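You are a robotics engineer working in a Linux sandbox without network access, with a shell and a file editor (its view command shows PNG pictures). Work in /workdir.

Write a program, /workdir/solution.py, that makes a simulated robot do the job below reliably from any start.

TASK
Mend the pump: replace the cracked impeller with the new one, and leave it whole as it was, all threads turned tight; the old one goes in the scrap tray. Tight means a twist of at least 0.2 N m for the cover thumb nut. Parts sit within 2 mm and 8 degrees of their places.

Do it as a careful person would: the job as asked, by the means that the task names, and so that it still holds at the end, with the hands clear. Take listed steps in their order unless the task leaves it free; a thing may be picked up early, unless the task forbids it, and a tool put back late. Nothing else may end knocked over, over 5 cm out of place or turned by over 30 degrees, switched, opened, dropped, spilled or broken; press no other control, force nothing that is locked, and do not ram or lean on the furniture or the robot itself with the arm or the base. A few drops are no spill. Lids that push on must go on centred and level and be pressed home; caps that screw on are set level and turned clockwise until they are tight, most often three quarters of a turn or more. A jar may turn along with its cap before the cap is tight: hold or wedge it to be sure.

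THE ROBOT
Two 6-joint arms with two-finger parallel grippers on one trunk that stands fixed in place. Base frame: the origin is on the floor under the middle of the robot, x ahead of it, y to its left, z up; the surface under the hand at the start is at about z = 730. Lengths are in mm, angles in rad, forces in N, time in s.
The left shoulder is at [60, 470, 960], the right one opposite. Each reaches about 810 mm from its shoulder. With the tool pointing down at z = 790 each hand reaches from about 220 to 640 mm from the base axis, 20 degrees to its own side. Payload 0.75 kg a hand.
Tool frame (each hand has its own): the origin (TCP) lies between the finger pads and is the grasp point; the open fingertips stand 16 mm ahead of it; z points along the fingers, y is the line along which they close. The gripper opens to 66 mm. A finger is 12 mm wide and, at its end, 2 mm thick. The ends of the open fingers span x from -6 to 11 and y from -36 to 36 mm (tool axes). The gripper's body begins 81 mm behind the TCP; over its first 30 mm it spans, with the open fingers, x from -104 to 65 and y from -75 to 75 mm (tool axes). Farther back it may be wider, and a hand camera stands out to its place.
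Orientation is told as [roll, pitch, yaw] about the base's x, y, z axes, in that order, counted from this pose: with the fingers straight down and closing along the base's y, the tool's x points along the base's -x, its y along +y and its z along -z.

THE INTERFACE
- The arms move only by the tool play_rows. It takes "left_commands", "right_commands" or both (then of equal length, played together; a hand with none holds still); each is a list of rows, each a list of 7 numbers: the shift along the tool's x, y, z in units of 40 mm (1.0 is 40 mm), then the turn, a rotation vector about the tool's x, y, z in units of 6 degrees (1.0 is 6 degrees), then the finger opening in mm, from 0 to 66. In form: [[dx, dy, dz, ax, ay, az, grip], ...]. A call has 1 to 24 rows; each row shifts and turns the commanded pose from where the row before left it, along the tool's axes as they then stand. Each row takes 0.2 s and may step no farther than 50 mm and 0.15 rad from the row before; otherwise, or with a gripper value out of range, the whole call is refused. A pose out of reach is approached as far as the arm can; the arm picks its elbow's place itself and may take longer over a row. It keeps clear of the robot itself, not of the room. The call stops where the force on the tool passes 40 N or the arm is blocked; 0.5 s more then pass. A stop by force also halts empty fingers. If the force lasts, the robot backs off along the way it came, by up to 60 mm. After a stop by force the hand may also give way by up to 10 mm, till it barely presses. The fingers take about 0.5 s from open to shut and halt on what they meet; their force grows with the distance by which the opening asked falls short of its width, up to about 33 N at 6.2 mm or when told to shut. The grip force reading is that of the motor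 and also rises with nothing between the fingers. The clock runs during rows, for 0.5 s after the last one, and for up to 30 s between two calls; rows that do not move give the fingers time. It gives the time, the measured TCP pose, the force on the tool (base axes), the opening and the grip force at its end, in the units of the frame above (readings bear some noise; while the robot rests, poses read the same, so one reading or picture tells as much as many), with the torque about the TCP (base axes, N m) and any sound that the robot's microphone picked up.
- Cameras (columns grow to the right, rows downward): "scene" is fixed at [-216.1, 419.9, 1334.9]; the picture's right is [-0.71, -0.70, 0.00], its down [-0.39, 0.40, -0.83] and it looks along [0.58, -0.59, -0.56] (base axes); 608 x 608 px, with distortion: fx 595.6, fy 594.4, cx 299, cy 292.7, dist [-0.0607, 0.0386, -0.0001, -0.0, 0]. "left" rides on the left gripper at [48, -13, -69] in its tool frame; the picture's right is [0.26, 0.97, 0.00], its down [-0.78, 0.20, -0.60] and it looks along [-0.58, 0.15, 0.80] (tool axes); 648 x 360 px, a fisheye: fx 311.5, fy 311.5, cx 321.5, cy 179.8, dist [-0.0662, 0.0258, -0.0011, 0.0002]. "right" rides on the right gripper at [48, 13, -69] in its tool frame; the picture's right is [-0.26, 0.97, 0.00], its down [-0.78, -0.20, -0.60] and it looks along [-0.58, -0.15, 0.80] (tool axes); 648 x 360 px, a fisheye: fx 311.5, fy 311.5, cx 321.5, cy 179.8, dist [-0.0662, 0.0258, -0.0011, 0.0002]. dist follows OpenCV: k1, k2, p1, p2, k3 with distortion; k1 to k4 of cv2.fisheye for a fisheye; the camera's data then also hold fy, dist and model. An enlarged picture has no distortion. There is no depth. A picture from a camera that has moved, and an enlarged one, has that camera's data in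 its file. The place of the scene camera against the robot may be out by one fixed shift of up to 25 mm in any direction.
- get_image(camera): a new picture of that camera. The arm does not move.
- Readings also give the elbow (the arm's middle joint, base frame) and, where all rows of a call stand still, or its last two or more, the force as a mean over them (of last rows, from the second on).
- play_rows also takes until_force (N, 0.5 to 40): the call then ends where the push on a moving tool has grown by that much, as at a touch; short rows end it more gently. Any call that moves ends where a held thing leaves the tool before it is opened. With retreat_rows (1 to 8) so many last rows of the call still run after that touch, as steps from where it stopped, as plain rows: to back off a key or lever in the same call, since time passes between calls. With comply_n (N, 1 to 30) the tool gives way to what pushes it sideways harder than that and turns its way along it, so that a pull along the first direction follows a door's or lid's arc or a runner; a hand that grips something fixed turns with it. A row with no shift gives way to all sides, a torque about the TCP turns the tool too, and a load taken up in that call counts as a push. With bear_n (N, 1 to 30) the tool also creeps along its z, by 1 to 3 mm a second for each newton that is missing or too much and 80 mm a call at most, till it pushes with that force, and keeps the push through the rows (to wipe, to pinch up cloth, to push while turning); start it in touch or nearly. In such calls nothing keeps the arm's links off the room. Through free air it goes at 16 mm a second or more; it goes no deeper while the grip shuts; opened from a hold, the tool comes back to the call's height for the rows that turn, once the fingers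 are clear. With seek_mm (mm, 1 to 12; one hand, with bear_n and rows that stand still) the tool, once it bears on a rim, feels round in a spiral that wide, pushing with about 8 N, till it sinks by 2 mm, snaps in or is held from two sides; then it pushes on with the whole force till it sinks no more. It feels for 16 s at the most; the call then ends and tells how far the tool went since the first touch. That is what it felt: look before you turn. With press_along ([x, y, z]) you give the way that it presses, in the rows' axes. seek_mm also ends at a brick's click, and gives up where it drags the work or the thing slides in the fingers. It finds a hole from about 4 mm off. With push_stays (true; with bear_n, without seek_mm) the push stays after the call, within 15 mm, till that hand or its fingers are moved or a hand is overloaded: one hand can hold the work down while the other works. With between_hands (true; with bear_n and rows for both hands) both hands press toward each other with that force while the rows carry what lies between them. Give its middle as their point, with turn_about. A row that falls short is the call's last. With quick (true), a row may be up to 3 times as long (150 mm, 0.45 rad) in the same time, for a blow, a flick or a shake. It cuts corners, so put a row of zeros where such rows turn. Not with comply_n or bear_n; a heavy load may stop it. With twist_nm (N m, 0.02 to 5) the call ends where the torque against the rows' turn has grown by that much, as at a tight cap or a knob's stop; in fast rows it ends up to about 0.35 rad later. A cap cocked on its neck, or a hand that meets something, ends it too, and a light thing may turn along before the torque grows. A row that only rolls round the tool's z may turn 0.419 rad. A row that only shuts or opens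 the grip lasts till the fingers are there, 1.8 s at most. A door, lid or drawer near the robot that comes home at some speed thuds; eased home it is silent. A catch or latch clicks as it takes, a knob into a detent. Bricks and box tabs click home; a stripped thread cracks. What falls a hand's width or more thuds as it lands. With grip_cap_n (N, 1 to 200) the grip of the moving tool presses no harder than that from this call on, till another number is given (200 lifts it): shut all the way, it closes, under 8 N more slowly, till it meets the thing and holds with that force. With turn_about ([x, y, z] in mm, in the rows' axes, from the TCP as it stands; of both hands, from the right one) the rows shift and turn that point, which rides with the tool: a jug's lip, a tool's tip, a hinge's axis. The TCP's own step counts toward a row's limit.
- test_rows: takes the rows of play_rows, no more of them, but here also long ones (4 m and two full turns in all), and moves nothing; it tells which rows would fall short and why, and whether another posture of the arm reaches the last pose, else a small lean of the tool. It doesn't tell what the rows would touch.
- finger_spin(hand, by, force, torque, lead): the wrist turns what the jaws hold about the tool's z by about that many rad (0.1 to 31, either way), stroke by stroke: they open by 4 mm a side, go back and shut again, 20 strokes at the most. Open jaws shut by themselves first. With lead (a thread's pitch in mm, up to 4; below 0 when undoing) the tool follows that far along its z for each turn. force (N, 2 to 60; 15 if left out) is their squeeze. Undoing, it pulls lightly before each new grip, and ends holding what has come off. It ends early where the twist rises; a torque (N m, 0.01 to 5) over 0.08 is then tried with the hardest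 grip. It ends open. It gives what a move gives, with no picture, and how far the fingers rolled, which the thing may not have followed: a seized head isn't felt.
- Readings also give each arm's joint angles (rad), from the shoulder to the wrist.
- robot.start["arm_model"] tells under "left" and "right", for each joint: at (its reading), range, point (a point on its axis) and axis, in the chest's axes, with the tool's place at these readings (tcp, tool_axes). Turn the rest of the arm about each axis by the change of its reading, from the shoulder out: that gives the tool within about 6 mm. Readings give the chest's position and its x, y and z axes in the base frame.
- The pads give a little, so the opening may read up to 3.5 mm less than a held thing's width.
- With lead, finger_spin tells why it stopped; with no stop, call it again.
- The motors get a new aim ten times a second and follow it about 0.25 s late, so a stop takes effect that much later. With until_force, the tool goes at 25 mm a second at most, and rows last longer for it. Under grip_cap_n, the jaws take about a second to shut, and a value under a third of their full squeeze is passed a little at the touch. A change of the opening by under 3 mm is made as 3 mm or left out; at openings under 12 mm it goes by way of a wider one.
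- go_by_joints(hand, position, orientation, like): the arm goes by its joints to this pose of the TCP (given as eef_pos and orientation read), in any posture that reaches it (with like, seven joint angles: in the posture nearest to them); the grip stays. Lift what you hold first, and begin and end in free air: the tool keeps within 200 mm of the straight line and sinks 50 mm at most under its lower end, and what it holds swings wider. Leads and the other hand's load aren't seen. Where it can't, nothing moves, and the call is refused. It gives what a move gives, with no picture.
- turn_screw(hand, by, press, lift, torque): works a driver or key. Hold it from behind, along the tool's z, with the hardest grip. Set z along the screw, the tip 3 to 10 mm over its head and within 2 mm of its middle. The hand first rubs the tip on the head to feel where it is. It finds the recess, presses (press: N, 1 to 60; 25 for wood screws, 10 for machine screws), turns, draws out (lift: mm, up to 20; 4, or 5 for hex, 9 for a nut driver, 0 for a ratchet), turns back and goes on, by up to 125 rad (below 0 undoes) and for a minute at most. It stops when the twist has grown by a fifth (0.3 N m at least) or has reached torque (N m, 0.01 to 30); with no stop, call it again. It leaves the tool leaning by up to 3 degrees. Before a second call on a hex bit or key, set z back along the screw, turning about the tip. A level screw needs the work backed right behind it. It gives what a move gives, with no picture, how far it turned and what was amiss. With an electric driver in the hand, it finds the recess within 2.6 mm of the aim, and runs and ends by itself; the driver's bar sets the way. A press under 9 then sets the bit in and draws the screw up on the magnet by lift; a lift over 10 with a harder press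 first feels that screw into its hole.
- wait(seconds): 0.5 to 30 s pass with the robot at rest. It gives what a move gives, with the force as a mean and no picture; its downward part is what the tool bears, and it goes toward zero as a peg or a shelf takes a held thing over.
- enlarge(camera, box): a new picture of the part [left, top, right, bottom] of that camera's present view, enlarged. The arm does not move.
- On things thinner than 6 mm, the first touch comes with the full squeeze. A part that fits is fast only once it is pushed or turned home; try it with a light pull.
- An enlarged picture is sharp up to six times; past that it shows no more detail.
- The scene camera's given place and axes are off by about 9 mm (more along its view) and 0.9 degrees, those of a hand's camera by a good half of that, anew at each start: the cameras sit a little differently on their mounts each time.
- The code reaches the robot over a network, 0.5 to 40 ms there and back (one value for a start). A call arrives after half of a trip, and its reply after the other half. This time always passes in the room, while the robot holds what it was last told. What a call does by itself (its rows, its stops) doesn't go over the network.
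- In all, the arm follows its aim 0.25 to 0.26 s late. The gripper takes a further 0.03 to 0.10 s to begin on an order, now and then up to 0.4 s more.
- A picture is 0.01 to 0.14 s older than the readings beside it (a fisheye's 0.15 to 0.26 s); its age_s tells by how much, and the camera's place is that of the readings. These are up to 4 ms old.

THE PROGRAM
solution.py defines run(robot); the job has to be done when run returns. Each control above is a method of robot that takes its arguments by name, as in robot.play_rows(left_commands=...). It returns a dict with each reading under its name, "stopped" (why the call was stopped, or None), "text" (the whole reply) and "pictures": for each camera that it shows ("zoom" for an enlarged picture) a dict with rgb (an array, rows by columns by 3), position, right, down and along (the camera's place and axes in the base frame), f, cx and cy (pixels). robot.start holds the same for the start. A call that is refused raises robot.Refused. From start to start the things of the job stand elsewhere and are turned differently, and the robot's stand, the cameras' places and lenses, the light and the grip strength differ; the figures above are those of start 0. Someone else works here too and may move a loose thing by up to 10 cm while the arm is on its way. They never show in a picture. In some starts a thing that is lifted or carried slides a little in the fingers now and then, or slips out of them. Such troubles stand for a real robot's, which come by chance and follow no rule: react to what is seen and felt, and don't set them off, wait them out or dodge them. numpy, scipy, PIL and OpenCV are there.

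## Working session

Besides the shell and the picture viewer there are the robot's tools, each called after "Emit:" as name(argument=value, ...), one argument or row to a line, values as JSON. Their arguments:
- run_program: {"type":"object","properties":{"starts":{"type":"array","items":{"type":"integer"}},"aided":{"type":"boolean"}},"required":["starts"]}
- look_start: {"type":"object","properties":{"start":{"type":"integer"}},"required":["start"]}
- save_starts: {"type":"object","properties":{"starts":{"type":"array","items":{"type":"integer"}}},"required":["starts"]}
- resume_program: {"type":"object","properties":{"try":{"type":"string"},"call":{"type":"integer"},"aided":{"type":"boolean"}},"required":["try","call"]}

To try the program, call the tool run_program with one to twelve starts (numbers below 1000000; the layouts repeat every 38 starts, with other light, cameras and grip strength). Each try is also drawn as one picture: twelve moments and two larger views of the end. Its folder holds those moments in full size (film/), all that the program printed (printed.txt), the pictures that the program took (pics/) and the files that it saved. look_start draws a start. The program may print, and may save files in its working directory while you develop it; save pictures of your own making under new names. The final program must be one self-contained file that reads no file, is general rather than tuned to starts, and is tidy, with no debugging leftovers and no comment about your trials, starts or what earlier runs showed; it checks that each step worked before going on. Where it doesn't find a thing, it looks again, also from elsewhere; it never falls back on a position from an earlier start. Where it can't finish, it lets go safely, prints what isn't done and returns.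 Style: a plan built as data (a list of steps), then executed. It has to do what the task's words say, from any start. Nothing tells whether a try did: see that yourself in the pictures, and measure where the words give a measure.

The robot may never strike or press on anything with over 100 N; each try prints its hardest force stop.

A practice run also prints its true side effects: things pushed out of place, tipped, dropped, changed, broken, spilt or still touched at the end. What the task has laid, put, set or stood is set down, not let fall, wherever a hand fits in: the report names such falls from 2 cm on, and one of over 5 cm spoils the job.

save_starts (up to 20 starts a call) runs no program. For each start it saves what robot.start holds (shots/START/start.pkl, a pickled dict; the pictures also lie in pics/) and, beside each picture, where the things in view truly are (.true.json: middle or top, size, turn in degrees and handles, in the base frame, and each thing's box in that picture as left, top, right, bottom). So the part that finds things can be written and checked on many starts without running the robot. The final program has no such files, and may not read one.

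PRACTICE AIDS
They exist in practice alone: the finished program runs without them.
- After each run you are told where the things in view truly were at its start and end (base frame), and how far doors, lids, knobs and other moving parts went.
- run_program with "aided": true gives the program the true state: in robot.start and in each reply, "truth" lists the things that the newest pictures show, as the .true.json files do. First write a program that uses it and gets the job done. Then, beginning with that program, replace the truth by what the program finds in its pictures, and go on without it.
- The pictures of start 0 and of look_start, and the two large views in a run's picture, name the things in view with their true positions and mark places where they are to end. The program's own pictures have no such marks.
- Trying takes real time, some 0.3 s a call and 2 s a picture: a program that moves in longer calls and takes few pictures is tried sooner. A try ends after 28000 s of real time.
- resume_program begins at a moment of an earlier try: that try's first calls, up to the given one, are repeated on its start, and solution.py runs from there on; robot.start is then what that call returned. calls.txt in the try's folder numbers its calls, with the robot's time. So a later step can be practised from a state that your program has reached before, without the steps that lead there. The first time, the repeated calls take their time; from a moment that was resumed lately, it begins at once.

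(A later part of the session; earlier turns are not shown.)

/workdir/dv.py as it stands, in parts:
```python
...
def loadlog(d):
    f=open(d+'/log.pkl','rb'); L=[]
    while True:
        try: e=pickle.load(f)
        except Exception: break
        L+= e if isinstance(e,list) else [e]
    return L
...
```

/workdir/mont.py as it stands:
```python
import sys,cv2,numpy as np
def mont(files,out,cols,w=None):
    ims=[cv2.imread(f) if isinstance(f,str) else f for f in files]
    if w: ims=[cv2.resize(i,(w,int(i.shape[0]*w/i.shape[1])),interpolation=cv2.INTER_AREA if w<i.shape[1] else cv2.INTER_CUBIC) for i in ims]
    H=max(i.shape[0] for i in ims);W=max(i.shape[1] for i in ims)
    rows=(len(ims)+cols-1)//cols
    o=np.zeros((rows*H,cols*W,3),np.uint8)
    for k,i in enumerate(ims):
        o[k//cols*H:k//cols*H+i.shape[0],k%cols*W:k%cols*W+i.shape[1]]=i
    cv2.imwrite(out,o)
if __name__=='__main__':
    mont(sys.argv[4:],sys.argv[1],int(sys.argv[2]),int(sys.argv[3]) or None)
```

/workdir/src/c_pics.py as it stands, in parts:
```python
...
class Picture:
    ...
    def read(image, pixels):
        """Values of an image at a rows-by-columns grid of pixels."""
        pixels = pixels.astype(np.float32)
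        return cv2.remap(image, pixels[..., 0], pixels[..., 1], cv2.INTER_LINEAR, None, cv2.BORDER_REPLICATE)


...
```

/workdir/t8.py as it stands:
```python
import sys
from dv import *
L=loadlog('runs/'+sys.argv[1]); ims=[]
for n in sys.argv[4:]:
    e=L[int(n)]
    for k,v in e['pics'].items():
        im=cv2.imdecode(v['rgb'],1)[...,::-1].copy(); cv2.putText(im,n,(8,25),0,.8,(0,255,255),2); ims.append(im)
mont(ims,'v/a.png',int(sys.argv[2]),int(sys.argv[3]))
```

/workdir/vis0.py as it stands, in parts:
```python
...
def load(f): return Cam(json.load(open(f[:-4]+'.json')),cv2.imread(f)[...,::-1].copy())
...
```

View /workdir/v/a.png

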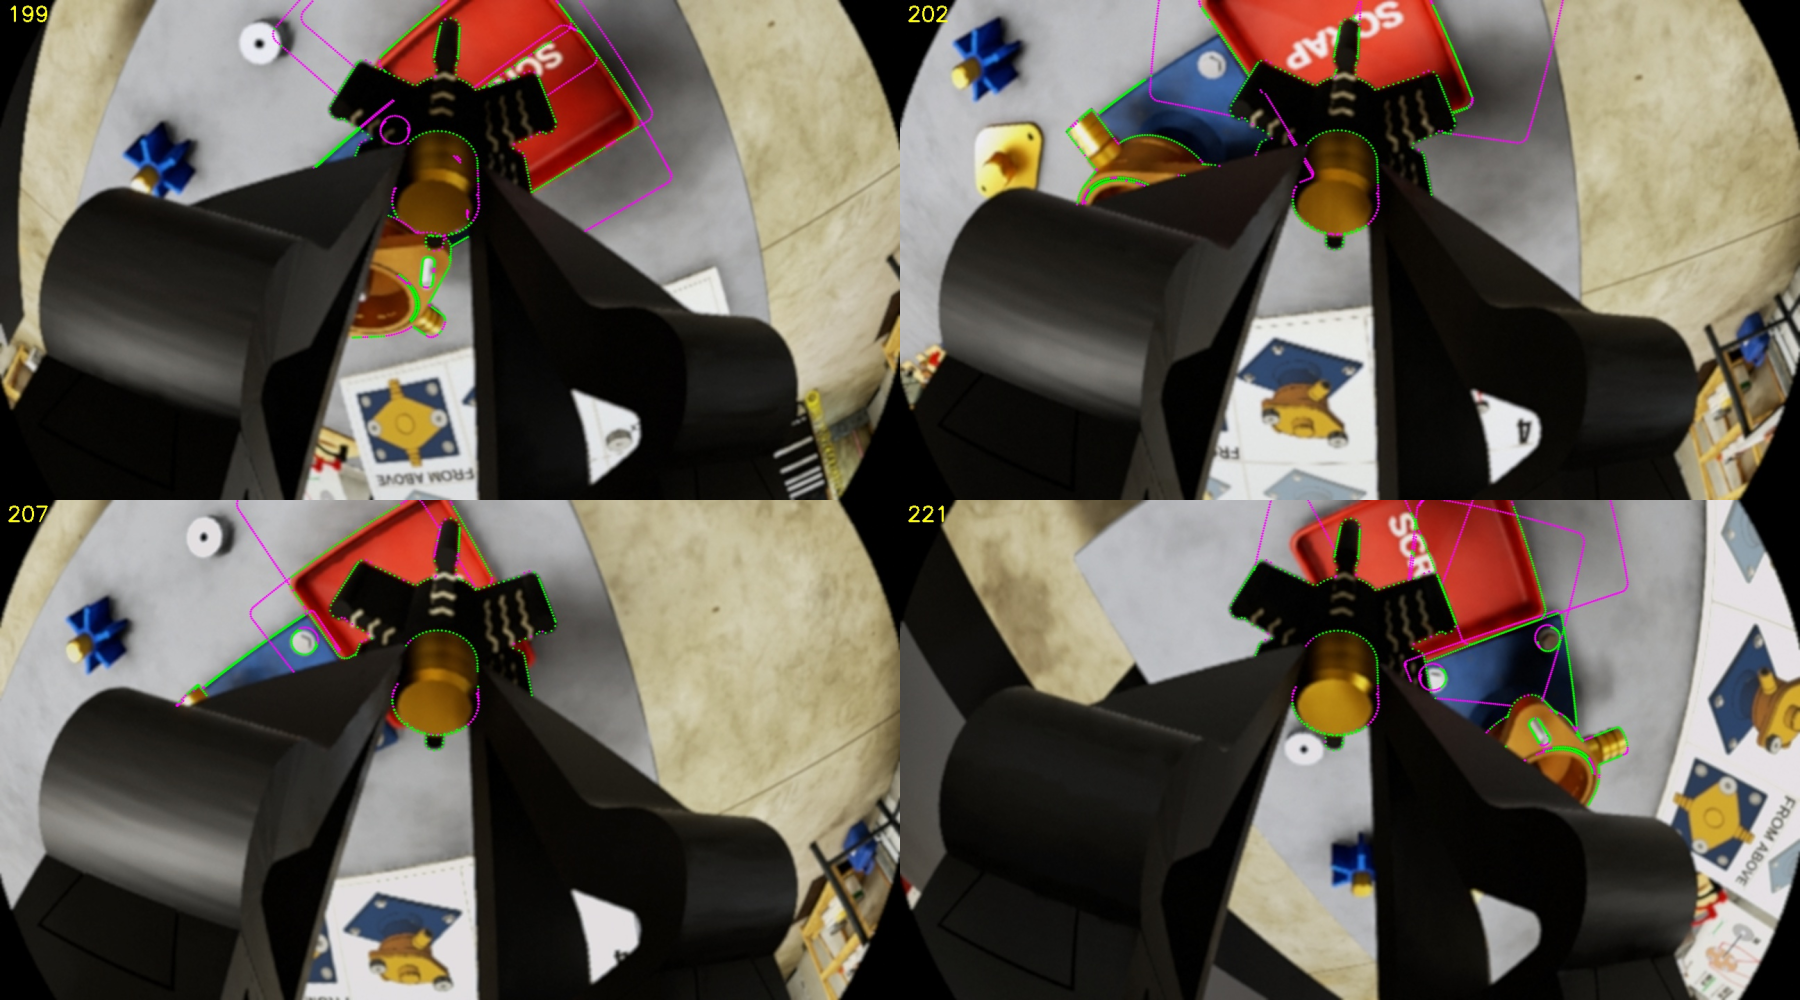

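```bash
cd /workdir && ls runs/022_start7 | grep -v '^fit' ; cat runs/022_start7/printed.txt; grep -n -B14 -A8 "TROUBLE" runs/022_start7/dev.txt | head -70 | cut -c1-220
```

```text
calls.txt
dev.txt
film
film.png
log.pkl
pics
printed.txt
solution.py
state101.pkl
state154.pkl
state166.pkl
state190.pkl
state36.pkl
state91.pkl
Trying to put the cracked impeller in the scrap tray: the cracked impeller is no longer in the fingers.
Trying to put the cracked impeller in the scrap tray: the cracked impeller can't be found.
Trying to put the cracked impeller in the scrap tray: the cracked impeller can't be found.
Trying to put the cracked impeller in the scrap tray: the cracked impeller can't be found.
Trying to put the cracked impeller in the scrap tray: the cracked impeller can't be found.
Not done: put the cracked impeller in the scrap tray; fit the new impeller; fit the cover; screw the left thumb nut on tight; screw the right thumb nut on tight; move the hands clear.
133-[179 327s] r pump no 0.26/88 arm [ 0.   0.1  0.  -0.  -0.   0. ]  
134-[179 327s] choose cover 1.95 ('right', array([ 409.51, -253.84,  730.  ]))
135-[184 334s] r hold cover 0.90/176 waist [ 1.9  0.  15.1] change [ 0.2  0.6 -3.8] (410.4,-251.9,752.9 y-56.6 t0.4) T(416,-253,763 y-56 t0) open 29.4
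136-[184 334s] r pump no 0.53/38 arm [ 0.9  0.4  0.  -0.   0.1 -0.1]  
137-[186 338s] down cover 0.72 F=[-1.5, -0.9, 5.7] M=[0.1, 0.35, 0.09] open=29.5 ff=32.7 lag=[ -0.  16.   7.  -6. -17.  14.]
138-[190 342s] r pump OK 0.99/88 arm [ 1.3 -0.5  1.2  0.2  0.4 -0. ]  
139-[190 342s] r resight cover OK 1.00/182 arm [ 0.1 -0.1 -0.3  0.   0.   0. ] (408.0,-255.0,729.9 y-59.8 t0.0) T(414,-255,741 y-60 t0)
140-[190 342s] DONE lay the cover aside cpu 37.25
141-[190 342s] choose cracked impeller inf None
142-[190 342s] choose cracked impeller 3.95 ('right', array([319.51,   1.16, 730.  ]))
143-[194 348s] r pump OK 0.83/718 arm [-0.5  0.2  0.  -0.   0.1  0. ]  
144-[197 351s] r pump OK 0.83/687 arm [-0.2  0.1  0.1  0.   0.1  0. ]  
145-[200 355s]    settled 2 [ 0.79 -0.45  0.85] [-0.27 -0.04  0.  ]
146-[201 356s] grip cracked impeller F=[4.0, 2.6, 1.3] M=[-0.03, 0.09, 0.0] open=16.1 ff=33.1 lag=[  0. -13.   6.   2.  -6.   2.]
147:[205 361s] TROUBLE put the cracked impeller in the scrap tray the cracked impeller is no longer in the fingers
148-[211 366s] r pump OK 0.93/662 arm [-0.3 -0.2 -0.3 -0.   0.4 -0. ]  
149-[211 366s] r spot cracked impeller [512. -98.] no 0.40/35 arm [ 0.  0. -0.  0. -0. -0.] (504.1,-96.9,730.0 y-12.1 t0.0) T(449,-108,826 y-8 t9)
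150-[211 366s] r spot cracked impeller [316.  94.] no 0.03/49 arm [ 0. -0.  0. -0. -0. -0.] (329.0,97.6,730.0 y15.1 t0.0) T(449,-108,826 y-8 t9)
151-[211 366s] r spot cracked impeller [478. -86.] no 0.00/0 arm [0. 0. 0. 0. 0. 0.] (478.0,-86.0,730.0 y0.0 t0.0) T(449,-108,826 y-8 t9)
152-[211 366s] r spot cracked impeller [ 484. -128.] no 0.17/16 arm [ 0.  0. -0.  0. -0.  0.] (481.6,-125.8,730.0 y-0.3 t0.0) T(449,-108,826 y-8 t9)
153-[214 373s] r pump OK 0.89/631 arm [-0.6  0.1 -0.1 -0.2  0.2 -0.1]  
154-[214 373s] r spot cracked impeller [ 374. -224.] no 0.22/77 arm [ 0.  0.  0.  0. -0.  0.] (380.7,-225.6,730.0 y-11.4 t0.0) T(449,-108,826 y-8 t9)
155-[214 373s] r spot cracked impeller [ 426. -234.] no 0.27/74 arm [-0. -0.  0. -0.  0. -0.] (425.5,-236.3,730.0 y7.3 t0.0) T(449,-108,826 y-8 t9)
--
189-[237 421s] r spot cracked impeller [502. -72.] no 0.00/0 arm [0. 0. 0. 0. 0. 0.] (502.0,-72.0,730.0 y0.0 t0.0) T(449,-108,826 y-8 t9)
190-[237 421s] r spot cracked impeller [472. -34.] no 0.69/5 arm [ 0.  0. -0.  0. -0. -0.] (479.4,-40.7,730.0 y32.8 t0.0) T(449,-108,826 y-8 t9)
191-[237 421s] r spot cracked impeller [232. 348.] no 0.16/74 arm [ 0.  0. -0.  0.  0. -0.] (241.6,352.1,730.0 y11.8 t0.0) T(449,-108,826 y-8 t9)
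192-[237 421s] r spot cracked impeller [226. -82.] no 0.13/192 arm [ 0.  0.  0.  0.  0. -0.] (219.1,-75.4,730.0 y12.5 t0.0) T(449,-108,826 y-8 t9)
193-[241 432s] l pump OK 0.77/166 arm [ 0.9 -0.5  0.6 -0.1  0.5 -0. ]  
194-[241 432s] l spot cracked impeller [ 180. -230.] no 0.24/73 arm [-0.1 -0.1 -0.  -0.   0.  -0. ] (157.9,-224.3,730.0 y27.7 t0.0) T(449,-108,826 y-8 t9)
195-[241 432s] l spot cracked impeller [ 468. -204.] no 0.94/4 arm [ 0. -0.  0. -0. -0.  0.] (462.7,-190.3,730.0 y35.6 t0.0) T(449,-108,826 y-8 t9)
196-[241 432s] l spot cracked impeller [ 180. -194.] no 0.20/71 arm [-0.1 -0.  -0.  -0.   0.   0. ] (159.7,-204.0,730.0 y25.5 t0.0) T(449,-108,826 y-8 t9)
197-[241 432s] l spot cracked impeller [ 432. -238.] no 0.00/0 arm [0. 0. 0. 0. 0. 0.] (432.0,-238.0,730.0 y0.0 t0.0) T(449,-108,826 y-8 t9)
198-[244 437s] l pump no 0.34/5 arm [-0.1 -0.   0.   0.  -0.   0. ]  
199-[244 437s] l spot cracked impeller [420. 168.] no 0.13/201 arm [ 0.  -0.1 -0.   0.   0.  -0. ] (422.9,162.1,730.0 y2.1 t0.0) T(449,-108,826 y-8 t9)
200-[244 437s] l spot cracked impeller [444. 168.] no 0.07/182 arm [ 0. -0.  0.  0.  0.  0.] (444.6,167.3,730.0 y-7.1 t0.0) T(449,-108,826 y-8 t9)
201-[244 437s] l spot cracked impeller [324. 166.] no 0.18/227 arm [ 0. -0. -0.  0. -0. -0.] (326.6,161.2,730.0 y-4.3 t0.0) T(449,-108,826 y-8 t9)
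202-[244 437s] l spot cracked impeller [384. 170.] no 0.10/215 arm [ 0.  -0.1 -0.   0.  -0.  -0. ] (398.0,162.2,730.0 y-1.7 t0.0) T(449,-108,826 y-8 t9)
203:[244 437s] TROUBLE put the cracked impeller in the scrap tray the cracked impeller can't be found
204-[250 450s] r pump OK 0.92/673 arm [-0.6 -0.  -0.1 -0.   0.4 -0. ]  
205-[250 450s] r spot cracked impeller [318.  94.] no 0.03/50 arm [ 0. -0.  0. -0. -0. -0.] (332.1,97.6,730.0 y14.8 t0.0) T(449,-108,826 y-8 t9)
206-[250 450s] r spot cracked impeller [512. -98.] no 0.21/28 arm [ 0.  0. -0.  0. -0. -0.] (506.3,-98.4,730.0 y-14.1 t0.0) T(449,-108,826 y-8 t9)
207-[250 450s] r spot cracked impeller [482. -88.] no 0.00/0 arm [0. 0. 0. 0. 0. 0.] (482.0,-88.0,730.0 y0.0 t0.0) T(449,-108,826 y-8 t9)
208-[250 450s] r spot cracked impeller [ 484. -130.] no 0.29/19 arm [-0.  0. -0.  0.  0.  0.] (482.1,-128.7,730.0 y0.9 t0.0) T(449,-108,826 y-8 t9)
209-[253 456s] r pump OK 0.90/630 arm [-0.5 -0.1  0.  -0.2  0.2  0. ]  
210-[253 456s] r spot cracked impeller [ 374. -222.] no 0.19/69 arm [ 0. -0.  0. -0. -0.  0.] (379.1,-229.3,730.0 y-15.8 t0.0) T(449,-108,826 y-8 t9)
211-[253 456s] r spot cracked impeller [ 426. -232.] no 0.25/73 arm [-0. -0.  0. -0.  0. -0.] (425.5,-236.1,730.0 y7.2 t0.0) T(449,-108,826 y-8 t9)
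--
245-[276 503s] r spot cracked impeller [502. -72.] no 0.00/0 arm [0. 0. 0. 0. 0. 0.] (502.0,-72.0,730.0 y0.0 t0.0) T(449,-108,826 y-8 t9)
246-[276 503s] r spot cracked impeller [236. 336.] no 0.21/70 arm [ 0.  0.  0. -0.  0. -0.] (243.1,343.8,730.0 y10.9 t0.0) T(449,-108,826 y-8 t9)
247-[276 503s] r spot cracked impeller [472. -34.] no 0.86/5 arm [ 0. -0. -0. -0. -0. -0.] (478.2,-39.9,730.0 y36.6 t0.0) T(449,-108,826 y-8 t9)
248-[276 503s] r spot cracked impeller [226. -84.] no 0.11/194 arm [ 0.  0.  0.  0.  0. -0.] (223.1,-80.3,730.0 y-0.1 t0.0) T(449,-108,826 y-8 t9)
249-[280 514s] l pump OK 0.79/167 arm [ 0.4  0.1  0.4 -0.1  0.3 -0. ]  
250-[280 514s] l spot cracked impeller [ 468. -204.] no 0.95/9 arm [ 0. -0.  0. -0. -0.  0.] (465.4,-190.3,730.0 y36.0 t0.0) T(449,-108,826 y-8 t9)
251-[280 514s] l spot cracked impeller [ 184. -188.] no 0.18/71 arm [-0.1 -0.  -0.  -0.   0.   0. ] (161.9,-203.6,730.0 y25.6 t0.0) T(449,-108,826 y-8 t9)
252-[280 514s] l spot cracked impeller [ 180. -232.] no 0.23/70 arm [-0.1 -0.1 -0.  -0.   0.  -0. ] (157.3,-226.9,730.0 y27.0 t0.0) T(449,-108,826 y-8 t9)
253-[280 514s] l spot cracked impeller [438. 170.] no 0.16/230 arm [ 0.  0. -0. -0.  0.  0.] (437.9,169.5,730.0 y-4.0 t0.0) T(449,-108,826 y-8 t9)
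254-[283 520s] l pump no 0.39/4 arm [ 0.  0.  0.  0.  0. -0.]  
255-[283 520s] l spot cracked impeller [422. 168.] no 0.17/207 arm [ 0. -0. -0.  0.  0. -0.] (419.3,162.0,730.0 y2.4 t0.0) T(449,-108,826 y-8 t9)
256-[283 520s] l spot cracked impeller [314. 168.] no 0.14/222 arm [ 0.  0.  0. -0.  0.  0.] (305.7,161.7,730.0 y31.5 t0.0) T(449,-108,826 y-8 t9)
257-[283 520s] l spot cracked impeller [446. 170.] no 0.13/183 arm [ 0.  -0.1  0.   0.   0.  -0. ] (449.2,161.9,730.0 y3.3 t0.0) T(449,-108,826 y-8 t9)
258-[283 520s] l spot cracked impeller [382. 170.] no 0.11/216 arm [ 0.  -0.1  0.   0.  -0.  -0. ] (397.5,162.0,730.0 y-1.6 t0.0) T(449,-108,826 y-8 t9)
259:[283 520s] TROUBLE put the cracked impeller in the scrap tray the cracked impeller can't be found
260-[289 532s] r pump OK 0.92/661 arm [-0.5 -0.1  0.  -0.   0.3  0. ]  
261-[289 532s] r spot cracked impeller [318.  96.] no 0.03/51 arm [ 0. -0.  0. -0. -0. -0.] (332.7,98.7,730.0 y15.4 t0.0) T(449,-108,826 y-8 t9)
262-[289 532s] r spot cracked impeller [482. -88.] no 0.00/0 arm [0. 0. 0. 0. 0. 0.] (482.0,-88.0,730.0 y0.0 t0.0) T(449,-108,826 y-8 t9)
263-[289 532s] r spot cracked impeller [512. -98.] no 0.27/27 arm [ 0.  0. -0.  0. -0. -0.] (505.6,-98.5,730.0 y-13.4 t0.0) T(449,-108,826 y-8 t9)
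264-[289 532s] r spot cracked impeller [ 484. -130.] no 0.12/15 arm [-0.  0. -0.  0.  0.  0.] (482.4,-127.0,730.0 y0.3 t0.0) T(449,-108,826 y-8 t9)
265-[292 538s] r pump OK 0.89/635 arm [-0.4  0.2 -0.  -0.3  0.3 -0. ]  
266-[292 538s] r spot cracked impeller [ 376. -218.] no 0.22/73 arm [ 0. -0.  0. -0. -0.  0.] (381.7,-224.8,730.0 y-14.7 t0.0) T(449,-108,826 y-8 t9)
```

View /workdir/runs/022_start7/film.png

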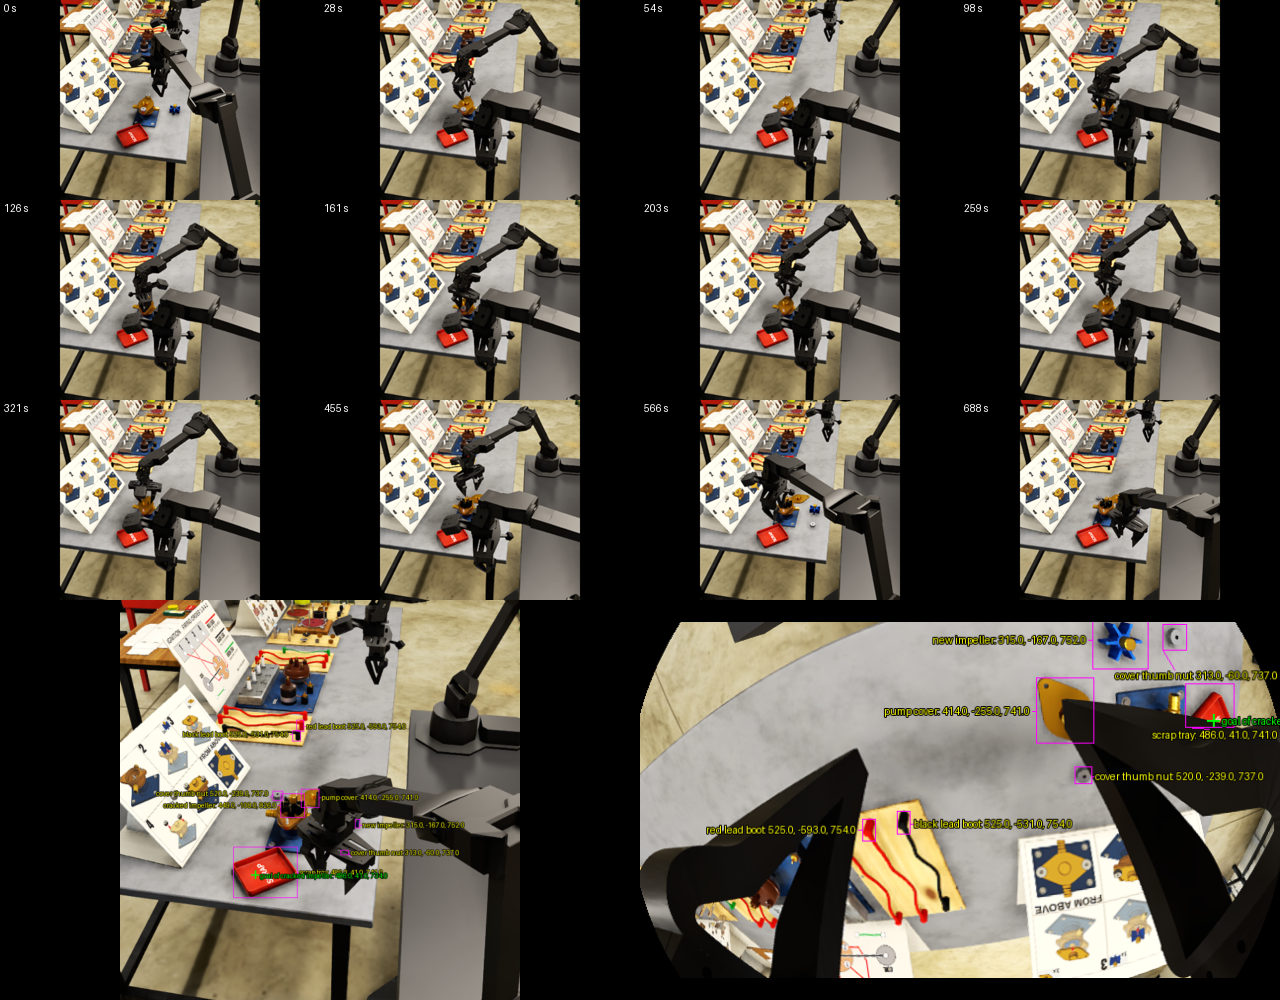

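```bash
cd /workdir && cat > t20.py <<'E'
import sys
from dv import *
L={e['n']:e for e in loadlog('runs/'+sys.argv[1])}
for n in range(int(sys.argv[2]),int(sys.argv[3])+1):
    e=L[n]; r=e['r']; kw={k:(len(v) if isinstance(v,list) else v) for k,v in e['kw'].items()}
    h='left' if 'left_commands' in e['kw'] or e['kw'].get('camera')=='left' else 'right'
    h=sys.argv[4] if len(sys.argv)>4 else h
    print(n,e['name'],kw,r['time_s'],r[h+'_eef_pos'],r[h+'_ft_force'],'open',r[h+'_opening'],'ff',r[h+'_finger_force'],r['stopped'],[k for k in r if 'sound' in k and r[k]], r.get('sound'))
    if '-t' in sys.argv: print(r['text'])
E
python t20.py 022_start7 199 208 right; python - <<'E'
import sys; sys.argv=['']
exec(open('/workdir/dv.py').read())
L={e['n']:e for e in loadlog('runs/022_start7')}
for n in (202,203,204): print(L[n]['r']['text'][:1500]); print(L[n]['r'].keys()); print([t for t in L[n]['r'].get('truth',[]) if 'crack' in t['name']])
E
```

```text
199 play_rows {'right_commands': 3} 353.7 [452.6, -103.6, 828.1] [0.0, -1.2, 1.0] open 34.5 ff 0.1 None [] None
200 play_rows {'right_commands': 3} 354.8 [451.1, -101.8, 827.5] [-2.0, -0.4, 2.4] open 34.5 ff 0.1 None [] None
201 play_rows {'right_commands': 2, 'grip_cap_n': 200} 355.9 [451.4, -102.2, 827.4] [4.0, 2.6, 1.3] open 16.1 ff 33.1 None [] None
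202 play_rows {'right_commands': 11} 358.7 [449.9, -103.6, 859.0] [-0.6, -0.3, -4.5] open 16.4 ff 32.2 None [] None
203 play_rows {'right_commands': 4} 360.0 [448.6, -104.6, 888.0] [-0.7, 0.2, -5.4] open 15.6 ff 32.3 None [] None
204 wait {'seconds': 0.5} 361.0 [449.0, -104.4, 888.6] [0.0, -0.1, -5.3] open 10.8 ff 33.1 None [] None
time_s: 358.7
left_eef_pos: [282.9, 383.7, 1049.6]
left_orientation: [-0.003, -0.028, -0.026]
left_ft_force: [0.0, 1.5, -0.3]
left_moment: [0.0, -0.03, -0.03]
left_opening: 66.0
left_finger_force: 0.0
left_joint angles: [0.375, -0.414, 0.0, 2.016, -0.005, 1.515, 0.349]
left_elbow: [-2.0, 494.0, 1258.9]
right_eef_pos: [449.9, -103.6, 859.0]
right_orientation: [-0.016, -0.012, 0.492]
right_ft_force: [-0.6, -0.3, -4.5]
right_moment: [0.11, -0.18, -0.02]
right_opening: 16.4
right_finger_force: 32.2
right_joint angles: [0.761, 0.735, 0.0, 1.119, -0.017, 1.279, 0.274]
right_elbow: [238.1, -300.9, 1142.1]
right joints allow a turn about the tool's z of: [2.793, -3.316]
chest position: [-0.0, -0.0, 959.9]
chest axes: [[1.0, 0.0, 0.0], [0.0, 1.0, 0.0], [0.0, 0.0, 1.0]]
dict_keys(['stopped', 'text', 'time_s', 'left_eef_pos', 'left_orientation', 'left_ft_force', 'left_moment', 'left_opening', 'left_finger_force', 'left_joint angles', 'left_elbow', 'right_eef_pos', 'right_orientation', 'right_ft_force', 'right_moment', 'right_opening', 'right_finger_force', 'right_joint angles', 'right_elbow', "right joints allow a turn about the tool's z of", 'chest position', 'chest axes', 'truth'])
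[{'name': 'cracked impeller', 'centre': [448.0, -106.0, 836.0], 'size': [58.0, 51.0, 44.0], 'yaw': -90.0, 'tilt': 0, 'foot_top_z': [814.0, 858.0]}]
time_s: 360.0
left_eef_pos: [282.9, 383.7, 1049.6]
left_orientation: [-0.003, -0.028, -0.026]
left_ft_force: [0.5, -0.8, -0.6]
left_moment: [0.01, -0.02, 0.0]
left_opening: 66.0
left_finger_force: 0.0
left_joint angles: [0.375, -0.414, 0.0, 2.016, -0.005, 1.515, 0.349]
left_elbow: [-2.0, 494.0, 1258.9]
right_eef_pos: [448.6, -104.6, 888.0]
right_orientation: [-0.019, 0.003, 0.49]
right_ft_force: [-0.7, 0.2, -5.4]
right_moment: [0.09, -0.15, 0.0]
right_opening: 15.6
right_finger_force: 32.3
right_joint angles: [0.761, 0.712, 0.0, 1.061, -0.017, 1.375, 0.274]
right_elbow: [235.0, -303.9, 1148.0]
right joints allow a turn about the tool's z of: [2.793, -3.316]
chest position: [-0.0, -0.0, 959.9]
chest axes: [[1.0, 0.0, 0.0], [0.0, 1.0, 0.0], [0.0, 0.0, 1.0]]
dict_keys(['stopped', 'text', 'time_s', 'left_eef_pos', 'left_orientation', 'left_ft_force', 'left_moment', 'left_opening', 'left_finger_force', 'left_joint angles', 'left_elbow', 'right_eef_pos', 'right_orientation', 'right_ft_force', 'right_moment', 'right_opening', 'right_finger_force', 'right_joint angles', 'right_elbow', "right joints allow a turn about the tool's z of", 'chest position', 'chest axes', 'truth'])
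[{'name': 'cracked impeller', 'centre': [447.0, -108.0, 854.0], 'size': [58.0, 51.0, 44.0], 'yaw': -90.0, 'tilt': 1, 'foot_top_z': [832.0, 876.0]}]
time_s: 361.0
left_eef_pos: [282.9, 383.7, 1049.6]
left_orientation: [-0.003, -0.028, -0.026]
left_ft_force: [-0.8, 0.1, -0.1]
left_mean force: [0.08, -0.12, 0.2]
left_moment: [0.0, 0.03, 0.0]
left_opening: 66.0
left_finger_force: 0.1
left_joint angles: [0.375, -0.414, 0.0, 2.016, -0.005, 1.515, 0.349]
left_elbow: [-2.0, 494.0, 1258.9]
right_eef_pos: [449.0, -104.4, 888.6]
right_orientation: [-0.019, 0.002, 0.49]
right_ft_force: [0.0, -0.1, -5.3]
right_mean force: [-0.2, 0.11, -4.5]
right_moment: [0.09, -0.12, 0.0]
right_opening: 10.8
right_finger_force: 33.1
right_joint angles: [0.761, 0.712, 0.0, 1.061, -0.017, 1.377, 0.274]
right_elbow: [235.0, -303.9, 1148.0]
chest position: [-0.0, -0.0, 959.9]
chest axes: [[1.0, 0.0, 0.0], [0.0, 1.0, 0.0], [0.0, 0.0, 1.0]]
dict_keys(['stopped', 'text', 'time_s', 'left_eef_pos', 'left_orientation', 'left_ft_force', 'left_mean force', 'left_moment', 'left_opening', 'left_finger_force', 'left_joint angles', 'left_elbow', 'right_eef_pos', 'right_orientation', 'right_ft_force', 'right_mean force', 'right_moment', 'right_opening', 'right_finger_force', 'right_joint angles', 'right_elbow', 'chest position', 'chest axes', 'truth'])
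[{'name': 'cracked impeller', 'centre': [447.0, -108.0, 854.0], 'size': [58.0, 51.0, 44.0], 'yaw': -90.0, 'tilt': 0, 'foot_top_z': [832.0, 877.0]}]Traceback (most recent call last):
  File "/workdir/t20.py", line 8, in <module>
    print(n,e['name'],kw,r['time_s'],r[h+'_eef_pos'],r[h+'_ft_force'],'open',r[h+'_opening'],'ff',r[h+'_finger_force'],r['stopped'],[k for k in r if 'sound' in k and r[k]], r.get('sound'))
                         ~^^^^^^^^^^
KeyError: 'time_s'
```

```bash
cd /workdir && sed -i "s/r\['time_s'\],r\[h+'_eef_pos'\]/r.get('time_s'),r[h+'_eef_pos']/; s/^    h=sys.argv\[4\].*/&\n    if 'time_s' not in r: print(n,e['name'],kw); continue/" t20.py && python t20.py 022_start7 204 211 right; grep -n "grip cracked" runs/022_start[01]/dev.txt | cut -c1-120; python t8.py 022_start7 2 900 197 205 211 214; python - <<'E'
import pickle
d=pickle.load(open('/workdir/runs/022_start7/log.pkl','rb'))
m=d['r']['arm_model']['right']
print({k:m[k] for k in m})
E
```

```text
204 wait {'seconds': 0.5} 361.0 [449.0, -104.4, 888.6] [0.0, -0.1, -5.3] open 10.8 ff 33.1 None [] None
205 get_image {'camera': 'right'}
206 wait {'seconds': 0.5} 362.1 [449.0, -104.5, 889.2] [0.6, 0.7, -4.6] open 10.8 ff 32.8 None [] None
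207 wait {'seconds': 0.5} 363.1 [449.2, -104.4, 889.7] [0.3, -0.1, -4.1] open 10.8 ff 33.1 None [] None
208 play_rows {'right_commands': 2, 'grip_cap_n': 200} 364.2 [448.5, -104.9, 887.6] [-3.5, -2.9, -2.0] open 22.8 ff 0.0 None [] None
209 play_rows {'right_commands': 4} 365.5 [428.1, -124.5, 911.5] [8.3, 8.1, -0.3] open 65.6 ff 0.1 None [] None
210 wait {'seconds': 0.5} 366.5 [428.0, -124.5, 911.6] [6.4, 7.1, -1.4] open 65.6 ff 0.0 None [] None
211 get_image {'camera': 'right'}
runs/022_start0/dev.txt:144:[191 348s] grip cracked impeller F=[2.3, -3.3, 2.7] M=[0.1, 0.18, 0.04] open=16.0 ff=33.0 la
runs/022_start1/dev.txt:134:[183 329s] grip cracked impeller F=[-2.2, 3.4, 0.1] M=[-0.1, -0.02, -0.02] open=16.3 ff=33.2
{'at': [0.67073, -0.03142, 0.0, 1.6352, -0.00017, 1.54846, 0.67038], 'range': [[-3.05433, 3.05433], [-1.81514, 1.22173], [0.0, 0.0], [0.03491, 3.10669], [-3.05433, 3.05433], [-1.8326, 2.19911], [-3.05433, 3.05433]], 'point': [[60.0, -470.0, -48.1], [60.0, -470.0, 0.0], [60.0, -470.0, 0.0], [99.2, -438.9, 301.7], [255.8, -314.6, 295.1], [334.1, -252.5, 291.9], [333.3, -253.2, 187.1]], 'axis': [[0.0, 0.0, 1.0], [-0.6216, 0.7834, 0.0], [0.0, 0.0, 0.0], [-0.6216, 0.7834, 0.0], [0.7829, 0.6212, -0.0329], [-0.6216, 0.7834, -0.0001], [-0.0081, -0.0066, -0.9999]], 'slides': [False, False, False, False, False, False, False], 'tcp': [332.6, -253.8, 92.1], 'tool_axes': [[-1.0, 0.0005, 0.0073], [0.0005, 1.0, -0.0066], [-0.0073, -0.0066, -1.0]]}
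```

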